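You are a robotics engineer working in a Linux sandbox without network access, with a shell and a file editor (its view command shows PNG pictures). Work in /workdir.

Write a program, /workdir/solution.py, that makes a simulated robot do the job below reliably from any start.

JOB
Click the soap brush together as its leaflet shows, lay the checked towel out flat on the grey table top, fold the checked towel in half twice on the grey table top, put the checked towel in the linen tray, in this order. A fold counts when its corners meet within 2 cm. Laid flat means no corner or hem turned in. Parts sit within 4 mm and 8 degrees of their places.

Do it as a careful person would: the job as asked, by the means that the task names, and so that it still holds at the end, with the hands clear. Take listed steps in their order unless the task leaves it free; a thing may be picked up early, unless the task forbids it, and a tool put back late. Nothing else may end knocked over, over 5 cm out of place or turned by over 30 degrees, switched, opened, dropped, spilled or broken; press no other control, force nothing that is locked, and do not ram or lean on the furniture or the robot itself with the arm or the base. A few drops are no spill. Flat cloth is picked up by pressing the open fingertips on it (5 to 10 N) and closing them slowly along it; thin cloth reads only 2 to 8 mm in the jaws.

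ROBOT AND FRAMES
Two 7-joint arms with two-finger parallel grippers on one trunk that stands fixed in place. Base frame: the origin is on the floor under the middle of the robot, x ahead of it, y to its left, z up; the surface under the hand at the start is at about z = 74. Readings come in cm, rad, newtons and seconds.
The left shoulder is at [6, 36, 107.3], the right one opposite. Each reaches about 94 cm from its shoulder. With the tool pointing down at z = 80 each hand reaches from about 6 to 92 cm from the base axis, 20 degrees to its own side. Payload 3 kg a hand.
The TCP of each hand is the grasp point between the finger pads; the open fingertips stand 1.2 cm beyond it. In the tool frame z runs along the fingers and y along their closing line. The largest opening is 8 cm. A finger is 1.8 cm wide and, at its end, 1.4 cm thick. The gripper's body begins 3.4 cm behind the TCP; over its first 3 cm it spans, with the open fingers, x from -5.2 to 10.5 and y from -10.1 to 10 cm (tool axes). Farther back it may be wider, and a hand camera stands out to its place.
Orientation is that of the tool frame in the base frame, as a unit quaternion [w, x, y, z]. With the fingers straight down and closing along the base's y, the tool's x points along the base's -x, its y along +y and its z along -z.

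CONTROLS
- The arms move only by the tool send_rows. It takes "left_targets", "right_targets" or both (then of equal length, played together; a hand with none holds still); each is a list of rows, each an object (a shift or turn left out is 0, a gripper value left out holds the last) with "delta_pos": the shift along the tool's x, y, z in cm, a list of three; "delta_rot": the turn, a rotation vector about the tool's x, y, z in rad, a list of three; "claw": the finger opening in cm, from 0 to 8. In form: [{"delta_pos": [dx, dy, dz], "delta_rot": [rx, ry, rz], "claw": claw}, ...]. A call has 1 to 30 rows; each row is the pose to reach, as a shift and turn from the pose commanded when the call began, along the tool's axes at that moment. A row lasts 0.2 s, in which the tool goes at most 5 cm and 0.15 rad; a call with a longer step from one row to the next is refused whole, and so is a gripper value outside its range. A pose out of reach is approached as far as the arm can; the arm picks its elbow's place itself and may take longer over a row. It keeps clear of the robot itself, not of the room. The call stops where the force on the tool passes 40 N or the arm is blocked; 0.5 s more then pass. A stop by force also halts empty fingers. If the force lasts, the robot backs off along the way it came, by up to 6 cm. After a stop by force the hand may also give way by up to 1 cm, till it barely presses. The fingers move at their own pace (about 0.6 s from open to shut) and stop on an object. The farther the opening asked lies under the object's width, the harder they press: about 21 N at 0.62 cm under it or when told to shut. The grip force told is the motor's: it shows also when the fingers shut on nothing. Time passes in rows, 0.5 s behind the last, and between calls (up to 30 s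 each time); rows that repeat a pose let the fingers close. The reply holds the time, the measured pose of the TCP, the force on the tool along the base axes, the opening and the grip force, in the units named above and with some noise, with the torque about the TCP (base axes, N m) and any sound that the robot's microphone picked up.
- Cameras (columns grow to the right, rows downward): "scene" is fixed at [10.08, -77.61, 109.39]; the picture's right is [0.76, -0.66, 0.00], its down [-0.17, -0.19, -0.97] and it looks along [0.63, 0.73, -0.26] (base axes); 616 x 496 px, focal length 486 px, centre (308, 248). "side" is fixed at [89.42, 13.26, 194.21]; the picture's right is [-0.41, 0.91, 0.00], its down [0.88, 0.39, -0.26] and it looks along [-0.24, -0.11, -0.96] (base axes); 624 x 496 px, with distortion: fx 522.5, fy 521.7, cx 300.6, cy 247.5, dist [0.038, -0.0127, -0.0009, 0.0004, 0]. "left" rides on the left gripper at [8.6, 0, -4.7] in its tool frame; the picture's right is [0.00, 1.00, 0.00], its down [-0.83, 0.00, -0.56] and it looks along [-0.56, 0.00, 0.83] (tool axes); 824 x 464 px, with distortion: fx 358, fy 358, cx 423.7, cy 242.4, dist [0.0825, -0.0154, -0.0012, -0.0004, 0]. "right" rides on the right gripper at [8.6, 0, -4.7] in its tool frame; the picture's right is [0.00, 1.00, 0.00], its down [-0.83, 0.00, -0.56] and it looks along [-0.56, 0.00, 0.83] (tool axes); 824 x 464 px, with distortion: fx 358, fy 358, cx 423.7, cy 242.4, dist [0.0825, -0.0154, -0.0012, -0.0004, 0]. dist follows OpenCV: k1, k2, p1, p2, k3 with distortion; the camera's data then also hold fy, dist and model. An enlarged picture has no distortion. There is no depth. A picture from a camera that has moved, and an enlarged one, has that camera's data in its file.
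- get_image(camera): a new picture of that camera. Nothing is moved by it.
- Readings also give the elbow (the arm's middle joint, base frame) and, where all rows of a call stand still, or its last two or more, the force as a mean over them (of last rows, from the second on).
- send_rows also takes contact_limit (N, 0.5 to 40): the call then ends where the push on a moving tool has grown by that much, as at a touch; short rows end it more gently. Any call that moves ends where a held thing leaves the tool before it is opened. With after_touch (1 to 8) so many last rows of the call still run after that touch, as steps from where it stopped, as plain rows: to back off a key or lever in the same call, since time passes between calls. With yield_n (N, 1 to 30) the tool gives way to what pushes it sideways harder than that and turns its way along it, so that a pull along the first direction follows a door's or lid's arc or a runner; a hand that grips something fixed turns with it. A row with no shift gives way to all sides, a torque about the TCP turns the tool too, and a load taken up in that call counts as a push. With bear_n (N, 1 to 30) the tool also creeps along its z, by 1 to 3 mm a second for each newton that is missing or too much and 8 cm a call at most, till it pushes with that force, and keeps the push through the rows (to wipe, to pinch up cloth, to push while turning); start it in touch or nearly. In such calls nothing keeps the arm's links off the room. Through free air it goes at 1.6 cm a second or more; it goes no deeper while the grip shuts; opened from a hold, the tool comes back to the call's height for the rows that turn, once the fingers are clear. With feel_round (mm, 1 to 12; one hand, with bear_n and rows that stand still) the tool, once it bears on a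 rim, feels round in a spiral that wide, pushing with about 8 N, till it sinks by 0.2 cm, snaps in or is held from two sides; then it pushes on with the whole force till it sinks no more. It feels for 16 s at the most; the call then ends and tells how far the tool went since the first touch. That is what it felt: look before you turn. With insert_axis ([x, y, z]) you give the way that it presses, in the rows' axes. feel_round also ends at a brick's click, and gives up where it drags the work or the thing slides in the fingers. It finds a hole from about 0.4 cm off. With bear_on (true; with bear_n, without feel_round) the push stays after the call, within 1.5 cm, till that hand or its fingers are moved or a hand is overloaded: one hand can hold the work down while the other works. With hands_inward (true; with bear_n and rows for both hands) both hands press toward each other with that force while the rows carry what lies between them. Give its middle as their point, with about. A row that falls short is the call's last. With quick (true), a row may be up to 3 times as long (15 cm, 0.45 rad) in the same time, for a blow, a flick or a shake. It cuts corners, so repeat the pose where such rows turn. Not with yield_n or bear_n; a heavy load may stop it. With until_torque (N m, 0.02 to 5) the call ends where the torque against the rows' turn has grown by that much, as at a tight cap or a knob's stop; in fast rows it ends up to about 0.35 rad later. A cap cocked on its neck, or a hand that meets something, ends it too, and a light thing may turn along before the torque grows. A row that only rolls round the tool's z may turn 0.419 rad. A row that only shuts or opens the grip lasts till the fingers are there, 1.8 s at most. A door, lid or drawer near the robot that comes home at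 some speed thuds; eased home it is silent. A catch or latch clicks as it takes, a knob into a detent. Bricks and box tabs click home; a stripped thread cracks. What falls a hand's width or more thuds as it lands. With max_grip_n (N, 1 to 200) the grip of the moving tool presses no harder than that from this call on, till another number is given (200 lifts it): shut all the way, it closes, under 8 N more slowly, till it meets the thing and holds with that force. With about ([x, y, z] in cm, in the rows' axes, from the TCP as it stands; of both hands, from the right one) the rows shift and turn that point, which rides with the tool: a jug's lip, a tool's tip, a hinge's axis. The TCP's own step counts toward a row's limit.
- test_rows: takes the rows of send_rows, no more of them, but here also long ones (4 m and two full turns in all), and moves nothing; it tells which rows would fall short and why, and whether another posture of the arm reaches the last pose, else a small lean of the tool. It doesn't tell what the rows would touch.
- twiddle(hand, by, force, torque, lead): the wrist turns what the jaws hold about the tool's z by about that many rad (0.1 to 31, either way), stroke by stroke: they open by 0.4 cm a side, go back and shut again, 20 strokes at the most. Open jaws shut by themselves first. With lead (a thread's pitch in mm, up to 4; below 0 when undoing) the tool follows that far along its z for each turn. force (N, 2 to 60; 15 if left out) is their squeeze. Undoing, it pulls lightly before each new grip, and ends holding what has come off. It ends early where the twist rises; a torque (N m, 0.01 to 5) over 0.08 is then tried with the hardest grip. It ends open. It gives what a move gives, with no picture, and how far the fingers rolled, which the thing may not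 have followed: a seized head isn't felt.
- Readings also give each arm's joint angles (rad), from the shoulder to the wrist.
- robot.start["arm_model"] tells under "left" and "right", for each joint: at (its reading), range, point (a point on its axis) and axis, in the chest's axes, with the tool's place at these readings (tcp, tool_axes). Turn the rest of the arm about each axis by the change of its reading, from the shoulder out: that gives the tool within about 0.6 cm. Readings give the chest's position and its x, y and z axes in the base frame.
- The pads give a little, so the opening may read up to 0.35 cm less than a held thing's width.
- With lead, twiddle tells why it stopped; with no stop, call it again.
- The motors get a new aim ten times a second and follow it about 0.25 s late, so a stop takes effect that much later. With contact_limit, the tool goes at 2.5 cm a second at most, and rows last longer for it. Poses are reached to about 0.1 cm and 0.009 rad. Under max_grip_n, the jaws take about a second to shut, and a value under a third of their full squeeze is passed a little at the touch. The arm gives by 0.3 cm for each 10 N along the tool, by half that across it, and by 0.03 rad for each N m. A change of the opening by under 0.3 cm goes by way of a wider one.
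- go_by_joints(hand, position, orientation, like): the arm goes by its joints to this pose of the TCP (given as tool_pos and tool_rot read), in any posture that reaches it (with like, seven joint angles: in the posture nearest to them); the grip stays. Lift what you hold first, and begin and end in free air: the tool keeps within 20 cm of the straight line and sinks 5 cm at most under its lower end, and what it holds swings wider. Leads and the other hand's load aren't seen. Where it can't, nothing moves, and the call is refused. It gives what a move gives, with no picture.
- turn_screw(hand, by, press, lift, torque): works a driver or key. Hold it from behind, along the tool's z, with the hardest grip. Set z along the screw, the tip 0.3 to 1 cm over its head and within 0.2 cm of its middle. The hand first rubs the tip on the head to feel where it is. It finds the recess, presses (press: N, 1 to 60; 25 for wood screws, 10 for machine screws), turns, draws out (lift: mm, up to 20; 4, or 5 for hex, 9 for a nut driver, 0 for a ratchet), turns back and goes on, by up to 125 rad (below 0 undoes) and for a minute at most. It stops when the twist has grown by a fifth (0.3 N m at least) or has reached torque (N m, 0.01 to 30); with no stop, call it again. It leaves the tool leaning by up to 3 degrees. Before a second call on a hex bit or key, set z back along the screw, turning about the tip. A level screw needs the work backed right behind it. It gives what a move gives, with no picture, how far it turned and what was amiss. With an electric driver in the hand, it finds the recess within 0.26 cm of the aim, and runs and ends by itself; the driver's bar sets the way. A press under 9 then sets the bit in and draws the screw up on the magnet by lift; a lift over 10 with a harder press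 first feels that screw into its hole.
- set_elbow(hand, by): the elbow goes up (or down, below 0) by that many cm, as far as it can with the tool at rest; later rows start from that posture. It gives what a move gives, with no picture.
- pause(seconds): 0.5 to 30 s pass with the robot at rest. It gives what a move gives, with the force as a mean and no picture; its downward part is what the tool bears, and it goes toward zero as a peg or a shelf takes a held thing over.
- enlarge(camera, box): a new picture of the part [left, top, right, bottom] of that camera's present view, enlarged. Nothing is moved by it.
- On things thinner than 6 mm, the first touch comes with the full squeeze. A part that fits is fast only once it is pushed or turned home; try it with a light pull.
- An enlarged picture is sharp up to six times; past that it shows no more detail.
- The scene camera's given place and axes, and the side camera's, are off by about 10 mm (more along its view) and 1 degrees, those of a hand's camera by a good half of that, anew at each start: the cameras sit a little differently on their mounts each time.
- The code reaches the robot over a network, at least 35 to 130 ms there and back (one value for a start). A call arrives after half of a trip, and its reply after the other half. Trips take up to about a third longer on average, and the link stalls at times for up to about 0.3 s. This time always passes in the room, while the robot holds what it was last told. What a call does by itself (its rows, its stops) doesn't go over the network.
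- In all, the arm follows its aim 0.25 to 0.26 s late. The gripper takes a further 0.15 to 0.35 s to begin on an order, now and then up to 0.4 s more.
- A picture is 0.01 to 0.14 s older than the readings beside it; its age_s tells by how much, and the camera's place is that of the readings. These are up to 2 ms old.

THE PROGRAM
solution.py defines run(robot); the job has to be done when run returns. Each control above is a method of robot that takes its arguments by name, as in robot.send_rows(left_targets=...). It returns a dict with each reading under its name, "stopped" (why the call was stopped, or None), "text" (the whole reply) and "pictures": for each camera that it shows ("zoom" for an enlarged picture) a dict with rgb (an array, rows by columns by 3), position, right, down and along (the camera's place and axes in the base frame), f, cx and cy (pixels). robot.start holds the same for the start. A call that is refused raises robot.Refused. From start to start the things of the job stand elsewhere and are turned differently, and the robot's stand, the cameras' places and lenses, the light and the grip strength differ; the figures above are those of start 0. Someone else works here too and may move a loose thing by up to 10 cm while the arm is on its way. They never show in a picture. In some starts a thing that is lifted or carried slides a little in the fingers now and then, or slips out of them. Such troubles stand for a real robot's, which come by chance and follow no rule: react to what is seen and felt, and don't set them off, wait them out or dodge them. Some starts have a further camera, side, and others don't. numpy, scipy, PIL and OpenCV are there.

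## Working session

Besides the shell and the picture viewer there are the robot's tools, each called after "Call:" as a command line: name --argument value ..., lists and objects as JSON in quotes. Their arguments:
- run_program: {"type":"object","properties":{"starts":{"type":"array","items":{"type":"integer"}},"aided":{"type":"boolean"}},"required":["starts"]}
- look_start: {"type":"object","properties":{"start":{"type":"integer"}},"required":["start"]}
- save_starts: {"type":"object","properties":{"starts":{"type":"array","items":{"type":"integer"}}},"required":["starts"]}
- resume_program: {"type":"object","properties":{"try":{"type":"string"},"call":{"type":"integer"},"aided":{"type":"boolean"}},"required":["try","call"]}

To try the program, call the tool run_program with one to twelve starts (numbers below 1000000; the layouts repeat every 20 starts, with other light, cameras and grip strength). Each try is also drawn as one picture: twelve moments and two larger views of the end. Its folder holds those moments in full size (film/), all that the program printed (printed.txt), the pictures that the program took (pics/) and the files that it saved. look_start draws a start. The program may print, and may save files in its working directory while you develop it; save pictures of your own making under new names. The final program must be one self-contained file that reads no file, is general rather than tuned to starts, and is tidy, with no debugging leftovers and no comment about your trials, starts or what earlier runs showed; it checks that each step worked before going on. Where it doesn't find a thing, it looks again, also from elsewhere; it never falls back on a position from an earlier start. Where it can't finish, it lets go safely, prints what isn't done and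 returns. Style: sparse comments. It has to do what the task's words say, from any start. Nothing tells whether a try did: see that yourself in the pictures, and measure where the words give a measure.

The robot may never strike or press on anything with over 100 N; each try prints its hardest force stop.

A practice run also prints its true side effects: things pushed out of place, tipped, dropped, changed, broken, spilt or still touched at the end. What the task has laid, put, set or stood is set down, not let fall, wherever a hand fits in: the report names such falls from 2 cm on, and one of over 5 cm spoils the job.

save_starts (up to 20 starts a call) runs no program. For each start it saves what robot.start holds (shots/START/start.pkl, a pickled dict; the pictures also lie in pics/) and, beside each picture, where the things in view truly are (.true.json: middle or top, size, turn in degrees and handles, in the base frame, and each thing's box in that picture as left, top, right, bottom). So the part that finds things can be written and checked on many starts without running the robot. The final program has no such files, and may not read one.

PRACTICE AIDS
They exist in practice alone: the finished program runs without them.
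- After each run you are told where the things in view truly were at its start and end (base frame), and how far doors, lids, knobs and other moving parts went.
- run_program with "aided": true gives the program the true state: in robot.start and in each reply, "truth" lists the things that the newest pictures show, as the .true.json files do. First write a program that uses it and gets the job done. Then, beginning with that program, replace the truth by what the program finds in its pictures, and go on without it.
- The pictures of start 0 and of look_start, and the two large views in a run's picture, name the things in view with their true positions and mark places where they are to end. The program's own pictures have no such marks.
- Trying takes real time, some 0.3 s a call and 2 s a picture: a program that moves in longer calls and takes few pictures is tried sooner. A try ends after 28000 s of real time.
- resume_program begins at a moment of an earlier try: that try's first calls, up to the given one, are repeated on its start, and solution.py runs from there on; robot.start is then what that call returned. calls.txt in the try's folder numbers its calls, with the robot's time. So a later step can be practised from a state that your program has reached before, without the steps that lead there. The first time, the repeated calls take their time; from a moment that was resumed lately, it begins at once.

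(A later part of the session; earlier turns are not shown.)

```bash
cd /workdir && cat src/g_towel.py
```

```text
class Towel:
    """Lays the towel out, folds it and puts it in the tray."""

    def __init__(self, arms, eyes, site):
        self.arms, self.eyes, self.site = arms, eyes, site
        self.twist = {}
        self.relays = 0
        self.choose_room()

    def choose_room(self):
        """Finds where the flat towel has most room, not far from the tray and the table's front edge."""
        site = self.site
        share = np.linspace(-0.5, 0.5, 13)
        rim = np.vstack([lattice((-0.5, 0.5), share, (0,)), lattice(share, (-0.5, 0.5), (0,))]) * [SHORT, LONG, 0]
        places = lattice(site.front + SHORT / 2 + np.arange(1, 5, 0.5),
                         site.tray[0][1] + TRAY_HALF[1] + LONG / 2 + np.arange(0, 8, 0.5), (TABLE,))
        best = -math.inf
        for angle in np.linspace(-0.08, 0.08, 9):
            points = places[:, None] + rim @ turn([0, 0, angle]).T
            margins = np.minimum(site.gaps(points), points[..., 0] - site.front)
            elbow_room = site.gaps(points + 6 * UP, but=("tray",))
            score = -(np.exp(-margins) + np.exp(-elbow_room / 3)).sum(1) - 0.2 * places[:, :2].sum(1) - 100 * angle ** 2
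            if score.max() > best:
                best, self.room, self.angle = score.max(), places[score.argmax(), :2], angle

    def spot(self, ahead, left):
        """A place given from the middle of the room chosen for the towel."""
        return self.room + frame(self.angle) @ [ahead, left]

    def see(self, hand, middle, half, z=0.15):
        z += TABLE
        view = self.eyes.look(hand, at(middle, z) + lattice((-half[0], half[0]), (-half[1], half[1]), (0,)))
        plan = Plan(self.site.screen(view), middle, half, z)
        plan.seen &= self.site.on_table(plan.xy)
        return Cloth(plan)

    def lookout(self, hand, middle, distance=46):
        return self.eyes.pose_for(hand, at(middle, TABLE), distance)

    def aside(self, hand):
        return np.array([38, SIDE[hand] * max(46, SIDE[hand] * self.room[1] + 46), TABLE + 36]), down()

    def stand_over(self, middle, distance=48):
        low = [h for h in HANDS if self.arms.pos(h)[2] < TABLE + 14]
        self.arms.move(self.rise(low, 12), {"left": self.aside("left"), "right": self.lookout("right", middle, distance)})
        self.arms.grip(["right"], 8)

    def find(self, expected):
        """Looks down on the towel with empty hands, first where it is expected."""
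        for middle in (expected, self.room, self.site.tray[0], self.spot(0, 22), self.spot(-8, -15)):
            for _ in range(2):
                self.stand_over(middle)
                cloth = self.see("right", middle, (23, 32), self.floor(middle) + 0.2)
                if cloth.area < 60 or dist(cloth.middle, middle) < (5 if cloth.area > 600 else 12):
                    break
                middle = cloth.middle
            if cloth.area > 60:
                return cloth
        raise Failed("the towel shows nowhere on the table")

    def floor(self, place):
        middle, angle = self.site.tray
        return TRAY_FLOOR * (np.abs((place - middle) @ frame(angle)) < TRAY_HALF - 5).all()

    def rise(self, hands, by):
        return {h: self.arms.leaned(h, self.arms.pos(h) + by * UP, self.arms.rot(h), 0.8) for h in hands}

    def holding(self, hand, place, height, inward, but=()):
        """The pose in which a hand holds its pinch so that the cloth leaves it at the given bearing."""
        for extra in np.arange(0, 20, 0.5):
            point = at(place, TABLE + height + extra)
            rotation = self.arms.leaned(hand, point + TIP * UP, down(inward + self.twist[hand]), 1.2)[1]
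            position = point - TIP * rotation[:, 2]
            if self.site.room_for(position, rotation, 4, but) > 0.5:
                break
        return position, rotation

    def carry(self, *legs, **options):
        stopped = self.arms.move(*legs, **options)
        if any(self.arms.width(h) < EMPTY for h in self.twist) or (stopped and "contact_limit" not in options):
            raise Lost(stopped or "the towel slipped out")
        return stopped

    def stance(self, hand, place, inward, along, opening, swing=0.0):
        """The best pose for a pinch that closes along or across the inward bearing, and its yaw from that."""
        options, floor = [], self.floor(place)
        for twist in (-math.pi / 2, math.pi / 2) if along else (0, math.pi):
            wrist = [abs(self.arms.wrist(hand, place, inward + twist + s)) for s in (0, swing)]
            for pitch in np.arange(-0.8, 0.81, 0.05) if wrist[0] < WRIST_PLAY else ():
                rotation = down(inward + twist, pitch)
                position = at(place, TABLE + floor + 0.9 * abs(math.sin(pitch))) - TIP * rotation[:, 2]
                if self.arms.slack(hand, position + 2 * UP, rotation) > 0.8:
                    room = self.site.room_for(position, rotation, opening, ("tray",) if floor else ())
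                    if room > 0.3:
                        cost = 3 * abs(pitch) + 0.05 * sum(w ** 3 for w in wrist) + max(0, 1.2 - room)
                        options.append((cost, position, rotation, twist))
        return min(options, key=lambda o: o[0])[1:] + (opening,) if options else None

    def corner_stance(self, hand, corner, later, along=False):
        """A pinch at a corner, closing along its bisector or across it; the other way if that can't be reached."""
        inward = bearing(corner.inward)
        for way in (along, not along):
            depth, opening = (4.5, 5.0) if way else (2.8, 5.5)
            stance = self.stance(hand, corner.place + depth * corner.inward, inward, way, opening, later - inward)
            if stance:
                return stance
        return None

    def pinch(self, stances, clear=1.6, press=8.0, ease=0.0):
        """Presses the open fingertips on the cloth and shuts them; two hands first ease toward each other."""
        arms = self.arms
        if not all(stances.values()) or dist(*(stances[h][0] if h in stances else arms.pos(h) for h in HANDS)) < 24:
            raise Lost("no room for the hand")
        openings = {h: s[3] for h, s in stances.items()}
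        self.carry({h: arms.leaned(h, s[0] + 12 * UP, s[1], 0.8) for h, s in stances.items()},
                   {h: arms.leaned(h, s[0] + clear * UP, s[1], 0.3) for h, s in stances.items()}, claw=openings)
        arms.move({h: (s[0] + 0.5 * UP, s[1]) for h, s in stances.items()}, contact_limit=4)
        if any(dist(arms.pos(h), s[0]) > max(2.2, clear / 2) for h, s in stances.items()):
            raise Lost("the hand did not get down to the towel")
        arms.grip(stances, None, None, None, bear_n=press)
        on_cloth = all(arms.pos(h)[2] > s[0][2] + 0.1 for h, s in stances.items())
        toward = {h: unit((arms.pos(OTHER[h]) - arms.pos(h)) * [1, 1, 0]) * ease for h in stances}
        shares = [(0.5, 1), (1, 1)] * (ease > 0) + [(1, 1), (1, 0), (1, 0)]
        arms.send({h: [(arms.pos(h) + k * toward[h], arms.rot(h), w * openings[h]) for k, w in shares] for h in stances},
                  bear_n=press if on_cloth or ease else 3, max_grip_n=15)
        arms.move(self.rise(stances, 0.6), claw=dict.fromkeys(stances, 0), hold=2, max_grip_n=200)
        self.twist.update({h: s[2] for h, s in stances.items()})
        DEBUG_PRINT("pinched", on_cloth, *(f"{h[0]} {arms.width(h)}/{arms.last[h + '_grip_force']}" for h in stances))
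        if any(arms.width(h) < EMPTY for h in stances):
            raise Lost("the pinch came up empty")

    def release(self, hands, opening=4.0):
        self.arms.grip(hands, opening)
        for hand in hands:
            self.twist.pop(hand, None)

    def let_go(self):
        """Sets down whatever is still held, within the towel's room."""
        arms = self.arms
        held = [h for h in self.twist if arms.width(h) > EMPTY and arms.pos(h)[2] > TABLE + 5]
        if held:
            high = max(arms.pos(h)[2] for h in held) - TABLE
            free = [h for h in HANDS if h not in held]
            over, low = ({h: self.holding(h, self.spot(-2, SIDE[h] * (13 if len(held) == 2 else 6)), z,
                                          -SIDE[h] * math.pi / 2) for h in held} for z in (max(high, 20), 3))
            arms.move(self.rise(free, 10), {h: self.aside(h) for h in free}, over, low)
        self.release(HANDS, 5.0)

    def hang_length(self):
        """How far the towel hangs below the right hand, seen from the side by the left one."""
        view = self.site.screen(self.eyes.look("left"))
        top = self.arms.pos("right") + TIP * self.arms.rot("right")[:, 2]
        across = unit(np.cross(top - view.eye, UP))
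        drop, aside = np.mgrid[15:60:0.15, -15:15:0.15]
        uv = view.pixels(top - drop[..., None] * UP + aside[..., None] * across).astype(np.float32)
        seen = cv2.remap(view.clear, uv, None, cv2.INTER_NEAREST) > 0
        _, green, warm = tones(cv2.remap(view.rgb, uv, None, cv2.INTER_LINEAR))
        stripes = opened(seen & (green - np.percentile(green[seen], 25) > 0.05)
                         & (warm - np.median(warm[seen]) < 0.2), 1)
        pieces = blobs(closed(stripes, 12), 800)
        return drop[pieces[0]].max() + 1.0 if pieces else 25.0

    def trail(self):
        """Lets the towel hang from the right hand and draws its lowest corner out on the table."""
        start = self.spot(-2, 15)
        watch = (at(start + [-8, 36], TABLE + 30), down(-1.35, 0.75))
        self.carry(self.rise(["right"], 15), {"right": self.holding("right", start, 55, math.pi / 2), "left": watch},
                   claw={"left": 8}, hold=2)
        length = self.hang_length()
        by_corner = length > 49
        path = [(0, length + 1), (9, length - 4), (24, length - 16), (38, length - 27) if by_corner else (34, 4)]
        legs = [{"right": self.holding("right", self.spot(-2, 15 - run), height, math.pi / 2)} for run, height in path]
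        legs[-1]["left"] = self.lookout("left", self.spot(-2, 12), 40)
        self.carry(*legs, speed=18)
        cloth = self.see("left", self.spot(-2, 6), (17, 22))
        tail = max(cloth.corners(), key=lambda c: c.place[1] - 4 * c.flaw, default=None)
        if tail is None:
            raise Lost("no corner trails on the table")
        DEBUG_PRINT("hang", length, "tail", tail.flaw)
        return tail, by_corner

    def span(self):
        return dist(*(self.arms.pos(h) + TIP * self.arms.rot(h)[:, 2] for h in HANDS))

    def stretch(self, most):
        """Draws the hands apart until the cloth between them is taut; returns their distance."""
        arms = self.arms
        step = unit(arms.pos("left") - arms.pos("right")) * (most - self.span()) / 2
        self.carry({h: arms.leaned(h, arms.pos(h) + SIDE[h] * step, arms.rot(h), 0.5) for h in HANDS}, contact_limit=2.0)
        DEBUG_PRINT("span", self.span())
        return self.span()

    def both(self, ahead, span, height, slant=0.0, left=0.0):
        """Poses for both hands abreast; the slant turns their pinches toward cloth that lies ahead."""
        return {h: self.holding(h, self.spot(ahead, left + SIDE[h] * span / 2), height,
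                                self.angle - SIDE[h] * (math.pi / 2 - slant)) for h in HANDS}

    def open_diagonal(self, span):
        """With opposite corners in hand, draws the other two out on the table; the right hand takes one of them."""
        self.carry(*(self.both(ahead, span, height, left=-1.5) for ahead, height in ((15, 33), (13, 28), (7, 24))), speed=10)
        self.carry(self.both(-13, span, 5, left=-1.5), speed=16)
        self.release(["right"])
        self.carry(self.rise(["right"], 10), {"right": self.lookout("right", self.spot(2, -6), 42)})
        corners = self.see("right", self.spot(0, 0), (20, 28)).corners()
        tip = min(corners, key=lambda c: dist(c.place, self.spot(12, -11)) + 6 * c.flaw, default=None)
        DEBUG_PRINT("tip", tip and (tip.place - self.spot(12, -11), tip.flaw))
        if tip is None or dist(tip.place, self.spot(12, -11)) > 16:
            raise Lost("no third corner shows")
        self.pinch({"right": self.corner_stance("right", tip, 0.75 * math.pi, True)})

    def lay(self, way):
        """Lifts the towel by two neighbouring corners and lays it out, moving ahead (1) or back (-1)."""
        slant, span = -way * math.pi / 4, np.clip(self.span() - 2, 25, 33)
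        self.carry(self.rise(HANDS, 8), self.both(-way * 4, span, 40, slant), self.both(-way * 13, span, 40, slant))
        span = self.stretch(46) - 0.8
        path = [(-19, 34), (-16, 29), (-10, 25), (0, 15), (8.5, 6), (11.5, 3.5)]
        self.carry(*(self.both(way * ahead, span, height, slant) for ahead, height in path), speed=16)
        self.smooth_out(slant)

    def smooth_out(self, slant, back=2.0, out=6.0, roll=0.15):
        """Sets the held corners down tips outward and wipes them straight with the outer fingers."""
        arms = self.arms
        inward = {h: at(heading(self.angle - SIDE[h] * (math.pi / 2 - slant)), 0) for h in HANDS}
        poses = {}
        for hand in HANDS:
            tips = arms.pos(hand) + TIP * arms.rot(hand)[:, 2]
            rotation = turn(roll * np.cross(inward[hand], UP)) @ down(bearing(inward[hand]) + self.twist[hand])
            poses[hand] = (at(tips + back * inward[hand], TABLE + 0.7) - TIP * rotation[:, 2], rotation)
        arms.move(poses, speed=6)
        arms.grip(HANDS, 0, 0, 2, bear_n=3)
        self.twist.clear()
        arms.move({h: arms.pos(h) - out * inward[h] for h in HANDS}, speed=6, bear_n=3)

    def unravel(self, cloth):
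        """From any heap, works its way to two neighbouring corners and lays the towel out."""
        stance = None
        for corner in sorted(cloth.corners(), key=lambda c: c.flaw):
            stance = stance or self.corner_stance("right", corner, math.pi / 2)
        self.pinch({"right": stance or self.stance("right", cloth.middle, 0, False, 6.0)}, clear=4)
        for attempt in range(3):
            tail, by_corner = self.trail()
            if by_corner or attempt == 2:
                break
            self.release(["right"])
            self.arms.move({**self.rise(["right"], 10), "left": self.aside("left")})
            self.pinch({"right": self.corner_stance("right", tail, math.pi / 2)})
        self.pinch({"left": self.corner_stance("left", tail, -math.pi / 2)})
        self.carry(self.rise(["left"], 8), self.both(9, 33, 38))
        span = self.stretch(56) - 1.0
        if span > 44:
            self.open_diagonal(span)
        self.lay(1)

    def spread(self, cloth):
        """Lays the towel out anew, by the ends of a long hem if one lies open."""
        options = []
        for pair in itertools.permutations(cloth.corners(), 2):
            hem = pair[0].place - pair[1].place
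            inside = (cloth.outline - pair[0].place) @ left_of(unit(hem))
            if 41 < np.linalg.norm(hem) < LONG + 2 and hem[1] > 33 and min(inside.max(), -inside.min()) < 4:
                stances = {h: self.corner_stance(h, c, bearing(c.inward), True) for h, c in zip(HANDS, pair)}
                way = 1 if inside.mean() > 0 else -1
                if all(stances.values()):
                    options.append((sum(c.flaw for c in pair) + 0.3 * (LONG - np.linalg.norm(hem)) + 0.1 * way, stances, way))
        flaw, stances, way = min(options, key=lambda o: o[0], default=(math.inf, None, 0))
        DEBUG_PRINT("hems", [(round(o[0], 1), o[2]) for o in options])
        self.relays = self.relays + 1 if flaw < 3 and self.relays < 4 else 0
        if self.relays:
            self.pinch(stances, ease=1.6)
            self.lay(way)
        else:
            self.unravel(cloth)

    def fold_lengthwise(self, sheet):
        """Lifts the towel by the middle of its short hems, so that it hangs double, and lays it down."""
        a, b, c, d = sheet.corners
        places = {"left": (a + b) / 2 - 2.2 * sheet.left, "right": (c + d) / 2 + 2.2 * sheet.left}
        self.pinch({h: self.stance(h, p - 0.45 * sheet.ahead, bearing(-SIDE[h] * sheet.left), False, 5.0)
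                    for h, p in places.items()})
        span = self.span()
        path = [(-2, 17), (-14, 17), (-12, 14.5), (-6, 12), (2, 5), (5, 1.5)]
        self.carry(self.rise(HANDS, 12), *(self.both(ahead, span, height) for ahead, height in path), speed=15)
        self.release(HANDS)

    def fold_across(self, strip):
        """Lifts the doubled towel by its middle and lays it down with the crease toward the tray."""
        hand, inward = "right", self.angle + math.pi / 2
        place = strip.middle + 0.35 * strip.left - 0.5 * strip.ahead
        self.pinch({hand: self.stance(hand, place, bearing(strip.left), True, 8.0)}, clear=2.2, press=10)
        path = [(2, 24), (14, 24), (12, 21), (5, 18), (-8, 6), (-12, 2)]
        self.carry(self.rise([hand], 18), *({hand: self.holding(hand, self.spot(-3, left), height, inward)}
                                            for left, height in path), speed=15)
        self.release([hand], 5.0)

    def put_in_tray(self, pack):
        """Carries the folded towel by its crease and lays it into the tray, moving toward the robot."""
        hand, inward = "right", bearing(pack.left)
        place = pack.corners[2:].mean(0) + 4.8 * pack.left
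        middle, angle = self.site.tray
        self.pinch({hand: self.stance(hand, place, inward, True, 8.0, angle - inward + 0.6)}, clear=3, press=10)
        lift = [(place + 4 * pack.left, 6, inward), (place + 14 * pack.left, 17, inward), (place + 12 * pack.left, 23, inward),
                (middle + 12 * heading(angle), 23, angle)]
        self.carry(*({hand: self.holding(hand, *stop)} for stop in lift), speed=15, hold=3)
        path = [(12, 18), (9, 14.5), (0, 6.5), (-4, 2.6)]
        self.carry(*({hand: self.holding(hand, middle + ahead * heading(angle), height, angle, ("tray",))}
                     for ahead, height in path), speed=12)
        self.release([hand], 7.0)

    def sight_tray(self):
        middle = self.site.tray[0]
        self.stand_over(middle)
        self.site.tray = find_tray([self.site.screen(self.eyes.look("right"))], middle, (34, 34)) or self.site.tray

    def stow(self):
        """Looks at the towel after every step, and does next what its shape calls for."""
        stage, misses, expected = -1, 0, self.spot(0, -8)
        for _ in range(ROUNDS):
            cloth = self.find(expected)
            sheet = Sheet(cloth.outline)
            stage = next((k for k, shape in enumerate(SHAPES[:stage + 2]) if misses < 2 and sheet.measures(*shape)), -1)
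            DEBUG_STAGE(stage, sheet, self)
            if stage == 2 and self.floor(sheet.middle):
                return
            try:
                if stage < 0:
                    self.spread(cloth)
                else:
                    (self.fold_lengthwise, self.fold_across, self.put_in_tray)[stage](sheet)
                misses, expected = 0, self.site.tray[0] if stage == 2 else self.room
            except Lost as e:
                DEBUG_PRINT("LOST", e)
                self.let_go()
                misses, expected = misses + 1, self.room
        raise Failed("the towel does not come to lie as it should")
```

```bash
cd /workdir && cat src/e_cloth.py; cat dev.py; cat solution.py; cat tw.sh; cat brief.sh; cat mont.py
```

```text
LONG, SHORT = 47.0, 33.0
SHAPES = ((LONG, SHORT), (LONG, SHORT / 2), (LONG / 2, SHORT / 2))
EMPTY = 0.13
ROUNDS = 9


class Corner:
    """A convex point of the towel's outline."""

    def __init__(self, place, inward, flaw):
        self.place, self.inward, self.flaw = place, inward, flaw


def cloth_layers(rgb, seen, cell):
    """The masks of the green stripes in a picture and of the whole checked cloth."""
    light, green, warm = tones(rgb)
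    if not seen.any():
        return seen, seen
    plain = seen & (np.abs(warm - np.median(warm[seen & (np.abs(warm) < 0.45)])) < 0.15)
    green = green - np.percentile(green[plain], 20)
    warm = warm - np.median(warm[plain])
    stripes = opened(seen & (green > 0.045) & (warm < 0.2) & (warm > -0.15 - 1.5 * green), 1)
    away = clearance(stripes) * cell
    table = plain & (away > 3.0)
    for _ in range(3):
        lift = light - spread_over(light, table, 3 / cell)
        table &= lift > -0.06
    even = np.hypot(*np.gradient(blur(light, 1.2))) < 0.012
    table = ndimage.binary_propagation(table & even, mask=even)
    white = plain & (away < 3.0) & (lift > 0.1) & ~table
    pieces = blobs(closed(stripes | opened(white, 1), 1.5 / cell))
    if not pieces:
        return stripes, np.zeros_like(seen)
    return stripes, ndimage.binary_fill_holes(max(pieces, key=lambda m: (m & stripes).sum()))


class Cloth:
    """The towel as it shows in a plan of the table."""

    def __init__(self, plan):
        self.plan = plan
        self.stripes, self.mask = cloth_layers(plan.rgb, plan.seen, plan.cell)
        self.area = self.mask.sum() * plan.cell ** 2
        self.outline = np.zeros((0, 2))
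        if self.area > 20:
            contours, _ = cv2.findContours(self.mask.astype(np.uint8), cv2.RETR_EXTERNAL, cv2.CHAIN_APPROX_NONE)
            ring = ndimage.gaussian_filter1d(plan.place(max(contours, key=len)[:, 0]), 1.5, axis=0, mode="wrap")
            run = lengths_along(ring)
            self.outline = resampled(ring, run, np.arange(0, run[-1], 0.1))
            self.middle = plan.xy[self.mask].mean(0)

    def corners(self):
        """The outline's points; the flaw tells how far each is from a square corner with straight sides."""
        ring = self.outline
        if len(ring) < 150:
            return []
        sides = {n: [np.arctan2(*(np.roll(ring, s * n, 0) - ring).T[::-1]) for s in (1, -1)] for n in (12, 25, 45)}
        angle = {n: (a - b) % (2 * math.pi) for n, (a, b) in sides.items()}
        hidden = self.plan.sample(clearance(~np.pad(self.plan.seen[1:-1, 1:-1], 1)), ring) * self.plan.cell < 1.0
        found = []
        for i in np.flatnonzero((angle[25] == ndimage.minimum_filter1d(angle[25], 35, mode="wrap"))
                                & (angle[25] < 2.5) & ~hidden):
            bent = sum(abs(wrap(sides[12][k][i] - sides[45][k][i])) for k in (0, 1))
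            found.append(Corner(ring[i], heading(sides[45][1][i] + angle[45][i] / 2),
                                abs(angle[25][i] - 1.65) + 0.7 * bent))
        return found


class Sheet:
    """The quadrilateral that fits an outline: corners near left, far left, far right, near right."""

    def __init__(self, outline):
        box = cv2.boxPoints(cv2.minAreaRect(outline.astype(np.float32))).astype(float)
        along = unit(max(box[1] - box[0], box[2] - box[1], key=np.linalg.norm))
        axes = frame(wrap(bearing(along) - math.pi / 2, math.pi))
        box = np.array([box[np.argmax(box @ axes @ signs)] for signs in ((-1, 1), (1, 1), (1, -1), (-1, -1))])
        self.corners = np.array([self.corner(outline, box[i], box[i - 1], box[i - 3]) for i in range(4)])
        a, b, c, d = self.corners
        self.middle = self.corners.mean(0)
        self.left = unit(a + b - c - d)
        self.ahead = -left_of(self.left)
        self.lengths, self.widths = np.array([dist(a, d), dist(b, c)]), np.array([dist(a, b), dist(d, c)])
        ring = self.corners.astype(np.float32)
        self.ragged = max(abs(cv2.pointPolygonTest(ring, tuple(map(float, p)), True)) for p in outline[::3])
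        self.blunt = max(np.linalg.norm(outline - p, axis=1).min() for p in self.corners)

    def measures(self, length, width):
        """Whether it is a neat oblong of this size."""
        return max(*np.abs(self.lengths - length), *np.abs(self.widths - width), self.ragged, self.blunt) < 1.5

    @staticmethod
    def corner(outline, place, *neighbours):
        """Where the two edges that run into a corner of the bounding box meet."""
        axes = np.array([unit(n - place) for n in neighbours])
        local = (outline - place) @ axes.T
        inset = np.zeros(2)
        for k in (0, 1):
            edge = local[(local[:, 1 - k] > 2.5) & (local[:, 1 - k] < 8) & (local[:, k] < 2.5), k]
            inset[k] = np.median(edge) if len(edge) else 0.0
        return place + inset @ axes
import sys,glob,time,pickle,json
for _f in sorted(glob.glob('/workdir/src/*.py')):
    exec(compile(open(_f).read(),_f,'exec'))
np.set_printoptions(precision=2,suppress=True,linewidth=200)
T0=time.time()
def truth(r):
    return {t['name']:t for t in r.get('truth',[])}
def log(A,tag,hands=HANDS):
    r=A.last
    extra=[l for l in r['text'].split('\n') if not l.startswith(('left_','right_','chest','time','left joints','right joints'))]
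    print(f"[{time.time()-T0:.0f}|{r['time']}] {tag}", *(f"{h[0]}:{r[h+'_tool_pos']} w{r[h+'_gripper_width']} g{r[h+'_grip_force']} F{A.force(h)}" for h in hands), [e[:150] for e in extra] or '')
def pj(c,p):
    d=np.array(p)-c['position']; z=d@c['along']
    return c['cx']+c['f']*(d@c['right'])/z, c['cy']+c['f']*(d@c['down'])/z, z
def zoom(robot,cam,p,half,c=None):
    c=c or robot.get_image(camera=cam)['pictures'][cam]
    u,v,z=pj(c,p); h=half*c['f']/z
    H,W=c['rgb'].shape[:2]
    return robot.enlarge(camera=cam,box=[int(max(0,u-h)),int(max(0,v-h)),int(min(W,u+h)),int(min(H,v+h))])
import builtins,os
_LOG=open('log.txt','a',buffering=1) if '/runs/' in os.getcwd() else sys.stdout
def print(*a,**k): builtins.print(*a,file=_LOG,**k)
def tw(r):
    t=truth(r).get('checked towel')
    return t and (t['own_corners'],t['lies_open'])
def loadpic(f):
    d=json.load(open(f[:-4]+'.json')); d['rgb']=cv2.imread(f)[:,:,::-1].copy(); return d

CAM=np.array([8.6,0,-4.7]); ALONG=np.array([-0.563,0,0.826])
def viewpose(target,d,yaw,pitch,roll=0):
    R=turn([roll,0,0])@down(yaw,pitch)
    return (np.array(target)-d*(R@ALONG)-R@CAM,R)
_N=[0]
def snap(A,h,tag,box=None,mount=None):
    r=A.robot.get_image(camera=h) if box is None else A.robot.enlarge(camera=h,box=box)
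    p=r['pictures'][h if box is None else 'zoom']; _N[0]+=1
    os.makedirs('d',exist_ok=True); n=f'd/{_N[0]:03d}_{tag}_{h}'
    cv2.imwrite(n+'.png',p['rgb'][:,:,::-1])
    d={k:(v.tolist() if hasattr(v,'tolist') else v) for k,v in p.items() if k!='rgb'}
    d['last']={k:v for k,v in A.last.items() if k.startswith(('left_','right_'))}; d['truth']=r.get('truth')
    json.dump(d,open(n+'.json','w'))
    TR.update(truth(r))
    return View(p,mount)
TR={}

class Spy:
    """wraps robot: logs every call, saves pictures with truth"""
    def __init__(s,robot): s.r=robot; s.start=robot.start; s.Refused=robot.Refused; s.last=robot.start; s.n=0; TR.update(truth(robot.start))
    def __getattr__(s,name):
        f=getattr(s.r,name)
        def call(**k):
            import inspect
            s.n+=1; r=f(**k); TR.update(truth(r))
            who=[fr.function for fr in inspect.stack(0)[1:7] if fr.function not in('send','move','go','grip','carry','look','run','<module>','_run_code','_run_module_as_main','wrapped','g')][:2]
            if 'left_tool_pos' in r:
                s.last=r
                hs=[h for h in HANDS if h+'_targets' in k] or HANDS
                extra=[l[:110] for l in r['text'].split('\n') if not l.startswith(('left_','right_','chest','time','left joints','right joints'))]
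                extra=['touch' if 'as much as was asked' in e else e for e in extra]
                print(f"{s.n} [{time.time()-T0:.0f}|{r['time']}] {'<'.join(who)}", *(f"{h[0]}:{np.round(r[h+'_tool_pos'],1).tolist()} w{r[h+'_gripper_width']} g{r[h+'_grip_force']:.0f} F{np.round(r[h+'_contact_force']).astype(int).tolist()}".replace(', ',',') for h in hs), *extra)
            for cam,p in r.get('pictures',{}).items():
                os.makedirs('d',exist_ok=True); n=f"d/{s.n:03d}_{who[-1] if who else 'run'}_{k['camera']}"
                cv2.imwrite(n+'.png',p['rgb'][:,:,::-1])
                d={a:(v.tolist() if hasattr(v,'tolist') else v) for a,v in p.items() if a!='rgb'}
                d['last']={a:v for a,v in s.last.items() if a.startswith(('left_','right_'))}; d['truth']=r.get('truth')
                json.dump(d,open(n+'.json','w')); CUR[0]=n
                if tw(r) and 'towel' in SHOW and tw(r)!=CUR[1]: print('     truth',str(tw(r)).replace(', ',',')); CUR[1]=tw(r)
            return r
        return call
CUR=['d/000',None]; SHOW={'towel'}
def drawcloth(c):
    im=c.plan.rgb[:,:,::-1].copy(); im[~c.plan.seen]//=2
    for p in c.plan.pixel(c.outline[::4]): cv2.circle(im,tuple(np.int32(p).tolist()),0,(255,0,255),-1)
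    for k in c.corners():
        a,b=(tuple(np.int32(c.plan.pixel(p)).tolist()) for p in (k.place,k.place+3*k.inward))
        cv2.line(im,a,b,(0,0,255),1); cv2.putText(im,f'{k.flaw:.1f}',a,0,0.5,(255,0,0),2)
    return im
def hook():
    ci=Cloth.__init__
    def wrapped(self,plan,*a,**k):
        ci(self,plan,*a,**k); im=drawcloth(self)
        if len(self.outline)>100:
            h=Sheet(self.outline); print(f'     sheet mid {h.middle} L{h.lengths} W{h.widths} rag {h.ragged:.1f} blunt {h.blunt:.1f} area {self.area:.0f}')
        if 'checked towel' in TR:
            for i,p in enumerate(TR['checked towel']['own_corners']):
                q=tuple(np.int32(plan.pixel(plan.view.slide(p,plan.z))).tolist()); cv2.circle(im,q,5,(0,255,255),1); cv2.putText(im,str(i),(q[0]-16,q[1]+14),0,0.5,(0,255,255),2)
        cv2.imwrite(CUR[0]+'_plan.jpg',im)
        np.savez_compressed(CUR[0]+'_plan.npz',rgb=plan.rgb,seen=plan.seen,origin=plan.origin,cell=plan.cell,z=plan.z,eye=plan.view.eye)
    Cloth.__init__=wrapped
def TrueSite():
    tb=TR['grey table top']['top']; t=TR['linen tray']; tray=(np.array(t.get('top',t.get('centre'))[:2]),math.radians(t['yaw']+90))
    t=TR['soap brush leaflet']; a=math.radians(t['yaw']+90)
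    s=Site(tb[0]-30.75,tb[1]+48,tray,(np.array(t['centre'][:2])-9.9*heading(a),a))
    t=TR['ring rest']; s.rest=(np.array(t['centre'][:2]),math.radians(t['yaw']+90))
    for n,t in TR.items():
        if n in('brush dish','bristle head','soap chamber','push top'): s.posts[n]=(np.array(t['centre'][:2]),max(t['size'][:2])/2,t['foot_top_z'][1]-74)
    return s
def xcal(A,E):
    V=[E.look(h) for h in HANDS]
    A.move({h:at(A.pos(h),108) for h in HANDS})
    for x,y,d,yaw,pitch,roll in [(78,12,60,0.3,0.3,0),(68,0,50,0.9,0.0,0.15),(64,0,50,-0.3,-0.45,0.55),(58,18,50,-0.6,-0.8,0.15),(52,26,56,0,-0.55,0),(70,22,62,0,-0.35,0)]:
        A.move({h:viewpose([x,SIDE[h]*y,74],d,-SIDE[h]*yaw,pitch,-SIDE[h]*roll) for h in HANDS},hold=1)
        V+=[E.look(h) for h in HANDS]
    E.mounts,P=fit_mounts(V,HANDS*7); print('mounts',E.mounts); pickle.dump(E.mounts,open(f'/workdir/cache/m{NUM}.pkl','wb'))
def sidepic(robot,p,half=28):
    return zoom(robot,'scene',p,half,robot.start['pictures'].get('scene'))

import re,traceback
sys.path.insert(0,'/workdir')
NUM=int((re.findall(r'start(\d+)',os.getcwd()) or [0])[-1])
def prime(robot,cal=True):
    """works both from a start and from a resumed moment"""
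    import lay
    TR.update(lay.layout(NUM)); TR.update(json.load(open('/workdir/cache/leaf.json')).get(str(NUM%20),{}))
    hook(); R=Spy(robot)
    if 'arm_model' not in robot.start or 'left' not in robot.start.get('pictures',{}) or 'right' not in robot.start.get('pictures',{}):
        st=dict(R.pause(seconds=0.5)); st['arm_model']=pickle.load(open(f'/workdir/shots/{NUM%20}/start.pkl','rb'))['arm_model']
        st['pictures']={h:R.get_image(camera=h)['pictures'][h] for h in HANDS}; R.start=st
    A=Arms(R); E=Eyes(R,A); f=f'/workdir/cache/m{NUM}.pkl'
    if os.path.exists(f): E.mounts=pickle.load(open(f,'rb'))
    elif cal: xcal(A,E)
    return R,A,E
def guarded(f):
    def run(robot):
        try: f(robot)
        except Exception: print(traceback.format_exc()[-900:])
    return run
def clear_parts(A):
    """dev: shove everything that is in the towel's way to the left edge"""
    S=TrueSite(); lim=S.tray[0][1]+13+48
    for name,z,w in (('push top',1.5,6),('soap chamber',2.6,8),('bristle head',4.2,6),('brush dish',2.3,4)):
        p,r,top=S.posts[name]
        if p[1]-r>lim+3: continue
        c=lattice(S.front+np.arange(5,34),S.left-np.arange(r+0.5,14),(74,)); ok=S.gaps(c,(name,))>r+1.5
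        to=c[np.argmax(c[:,1]-100*~ok-0.01*abs(c[:,0]-p[0]))][:2]; off=np.array([-3.7*(r>4),0])
        rot=A.leaned('left',at(max(p,to,key=lambda q:q[0])+off,74+z+8),down(-1.57))[1]
        A.go('left',(at(p+off,86),rot),at(p+off,74+z),claw=w); A.grip(['left'],0,max_grip_n=25)
        A.go('left',at(p+off,80+z),at(to+off,80+z),at(to+off,74+z)); A.grip(['left'],min(w,A.width('left')+1.5)); A.go('left',at(to+off,86))
        TR[name]['centre'][:2]=to.tolist(); S.posts[name]=(to,r,top)
def own(R):
    R.get_image(camera='scene'); return np.array(TR['checked towel']['own_corners'])
def variant():
    n=int(open('/workdir/cache/n').read()); open('/workdir/cache/n','w').write(str(n+1)); print('VARIANT',n); return n
def spread():
    C=np.array(TR['checked towel']['own_corners'])[:,:2]
    return f"01 {C[1]-C[0]} 32 {C[2]-C[3]} 30 {C[0]-C[3]} 21 {C[1]-C[2]} max {max(dist(a,b) for a in C for b in C):.1f}"
def traced(obj,*names):
    for n in names:
        def g(*a,f=getattr(obj,n),n=n,**k):
            v=f(*a,**k); print('   ',n,'->',v); return v
        setattr(obj,n,g)
DEBUG={}
def loadview(f,mounts=None):
    d=loadpic(f); d={k:(np.array(v) if isinstance(v,list) and k!='truth' else v) for k,v in d.items()}
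    L=d['last']; hand=min(HANDS,key=lambda h:dist(L[h+'_tool_pos'],d['position']))
    class FA(Arms):
        def __init__(s): s.last=L
    class FR:
        def get_image(s,camera): return {'pictures':{camera:d}}
    E=Eyes.__new__(Eyes); E.arms=FA(); E.robot=FR(); E.mounts=mounts or {h:np.zeros(6) for h in HANDS}
    v=E.look(hand); v.hand=hand; v.truth={t['name']:t for t in d['truth'] or []}; v.arms=E.arms; return v
def surveyed(n):
    d=f"/workdir/runs/0{22 if n<10 else 23}_start{n}"; fs=sorted(glob.glob(d+'/d/*xcal*.png'))
    V=[loadview(f) for f in fs]; c=f'/workdir/cache/sv{n}.pkl'
    if not os.path.exists(c): pickle.dump(fit_mounts(V,[v.hand for v in V]),open(c,'wb'))
    M,P=pickle.load(open(c,'rb')); import lay; T=lay.layout(n); T.update(json.load(open('/workdir/cache/leaf.json')).get(str(n),{}))
    for v in V: v.remount(M[v.hand]); T.update(v.truth)
    return V,M,P,T
def DEBUG_PRINT(*a): print('   >',*(round(float(v),2) if isinstance(v,(float,np.floating)) else v for v in a))
def brush_truth(R):
    for c in('left','scene'): R.get_image(camera=c)
    d=np.array(TR['brush dish']['centre']); ok=True; out=[]
    for n,z in(('bristle head',76.95),('brush seal',77.9),('soap chamber',80.4),('push top',82.95)):
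        e=np.array(TR[n]['centre'])-at(d,z); ok&=np.linalg.norm(e)<0.33 and min(TR[n]['tilt'],180-TR[n]['tilt'])<5; out.append(f"{e.round(2).tolist()}/{TR[n]['tilt']}")
    print('RES brush',ok,d,*out)
def begin(robot):
    import lay
    TR.update(lay.layout(NUM)); hook(); R=Spy(robot); A=Arms(R); E=Eyes(R,A); S,V=survey(A,E)
    pickle.dump(E.mounts,open(f'/workdir/cache/m{NUM}.pkl','wb')); return R,A,E,S,V
def save_site(S):
    pickle.dump(dict(front=S.front,left=S.left,tray=S.tray,leaflet=S.leaflet,rest=S.rest,dish=S.posts.get(DISH)),open(f'/workdir/cache/site{NUM}.pkl','wb'))
def load_site():
    d=pickle.load(open(f'/workdir/cache/site{NUM}.pkl','rb')); S=Site(d['front'],d['left'],d['tray'],d['leaflet']); S.rest=d['rest']; S.posts={DISH:d['dish']}; return S
def DEBUG_STAGE(stage,h,T):
    t=TR.get('checked towel'); out=''
    if t:
        C=np.array(t['own_corners']); out=f"open {t['lies_open']} d01 {dist(C[0],C[1]):.1f} d23 {dist(C[2],C[3]):.1f} d03 {dist(C[0],C[3]):.1f} d12 {dist(C[1],C[2]):.1f} d02 {dist(C[0],C[2]):.1f} d13 {dist(C[1],C[3]):.1f}"
    print(f"STAGE {stage} @{CUR[0][2:5]} mid{(h.middle-T.room).round(1)} L{h.lengths.round(1)} W{h.widths.round(1)} rag {h.ragged:.1f} bl {h.blunt:.1f} | {out}")
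exec(open('/workdir/dev.py').read())
@guarded
def run(robot):
    SHOW.clear(); R,A,E,S,V=begin(robot); B=Brush(A,E,S); T=Towel(A,E,S)
    B.assemble(V,T.spot(0,LONG/2)); save_site(S); print('RES calls',R.n); SHOW.add('towel')
    T.sight_tray(); T.choose_room(); print('RES room',T.room,round(T.angle,2),'front',S.front,'leaf',S.leaflet[0])
    T.stow()
#!/bin/bash
cd /workdir; for d in runs/$1_start${2:-*}; do echo "== $d $(tail -3 $d/log.txt | grep -oE '\[[0-9]+\|[0-9.]+\]' | tail -1)"; sed -n '/RES room/,$p' $d/log.txt | grep -E "^STAGE|^RES|   > |Error|Failed|reach|passed its" | sed -E 's/^([0-9]+) \[[^]]*\] ([a-z_<]*).*(out of reach|passed its limit).*/\1 \2 \3/; s/np.float64//g; s/(\.[0-9])[0-9]{3,}/\1/g; s/pinched True/p/; s/pinched False/pBARE/; s/^   > //' | tr -s ' ' | tr '\n' ';' | sed 's/STAGE/\n S/g'; echo; done
#!/bin/bash
cd /workdir; for d in runs/$1_*; do echo "== $d"; grep -E "${2:-RES|LOST|Error|Lost|->|reach|stopped|room}" $d/log.txt | sed -E 's/ F\[[^]]*\]//g; s/(\.[0-9])[0-9]{3,}/\1/g; s/approached as far as the arm can//; s/stops so far[^N]*N?//' | cut -c1-${3:-170}; done
import sys,cv2,numpy as np
def mont(ims,cols,w=None,labels=None):
    ims=[cv2.imread(i) if isinstance(i,str) else i for i in ims]
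    if w:
        h=w*np.median([i.shape[0]/i.shape[1] for i in ims])
        ks=[min(w/i.shape[1],h/i.shape[0]) for i in ims]
        ims=[cv2.resize(i,None,fx=k,fy=k,interpolation=cv2.INTER_AREA if k<1 else cv2.INTER_CUBIC) for i,k in zip(ims,ks)]
    H=max(i.shape[0] for i in ims);W=max(i.shape[1] for i in ims)
    rows=(len(ims)+cols-1)//cols
    o=np.zeros((rows*H,cols*W,3),np.uint8)
    for k,i in enumerate(ims):
        y,x=k//cols*H,k%cols*W
        o[y:y+i.shape[0],x:x+i.shape[1]]=i
        if labels: cv2.putText(o,str(labels[k]),(x+4,y+16),0,0.5,(0,0,255),2)
    return o
if __name__=='__main__':
    import os
    fs=[f for f in sys.argv[4:] if os.path.exists(f)]
    if os.path.exists(sys.argv[1]): os.remove(sys.argv[1])
    cv2.imwrite(sys.argv[1],mont(fs,int(sys.argv[2]),int(sys.argv[3]),[f.split('/')[1].split('start')[-1]+':'+f.split('/')[-1][:-4] for f in fs]))
```

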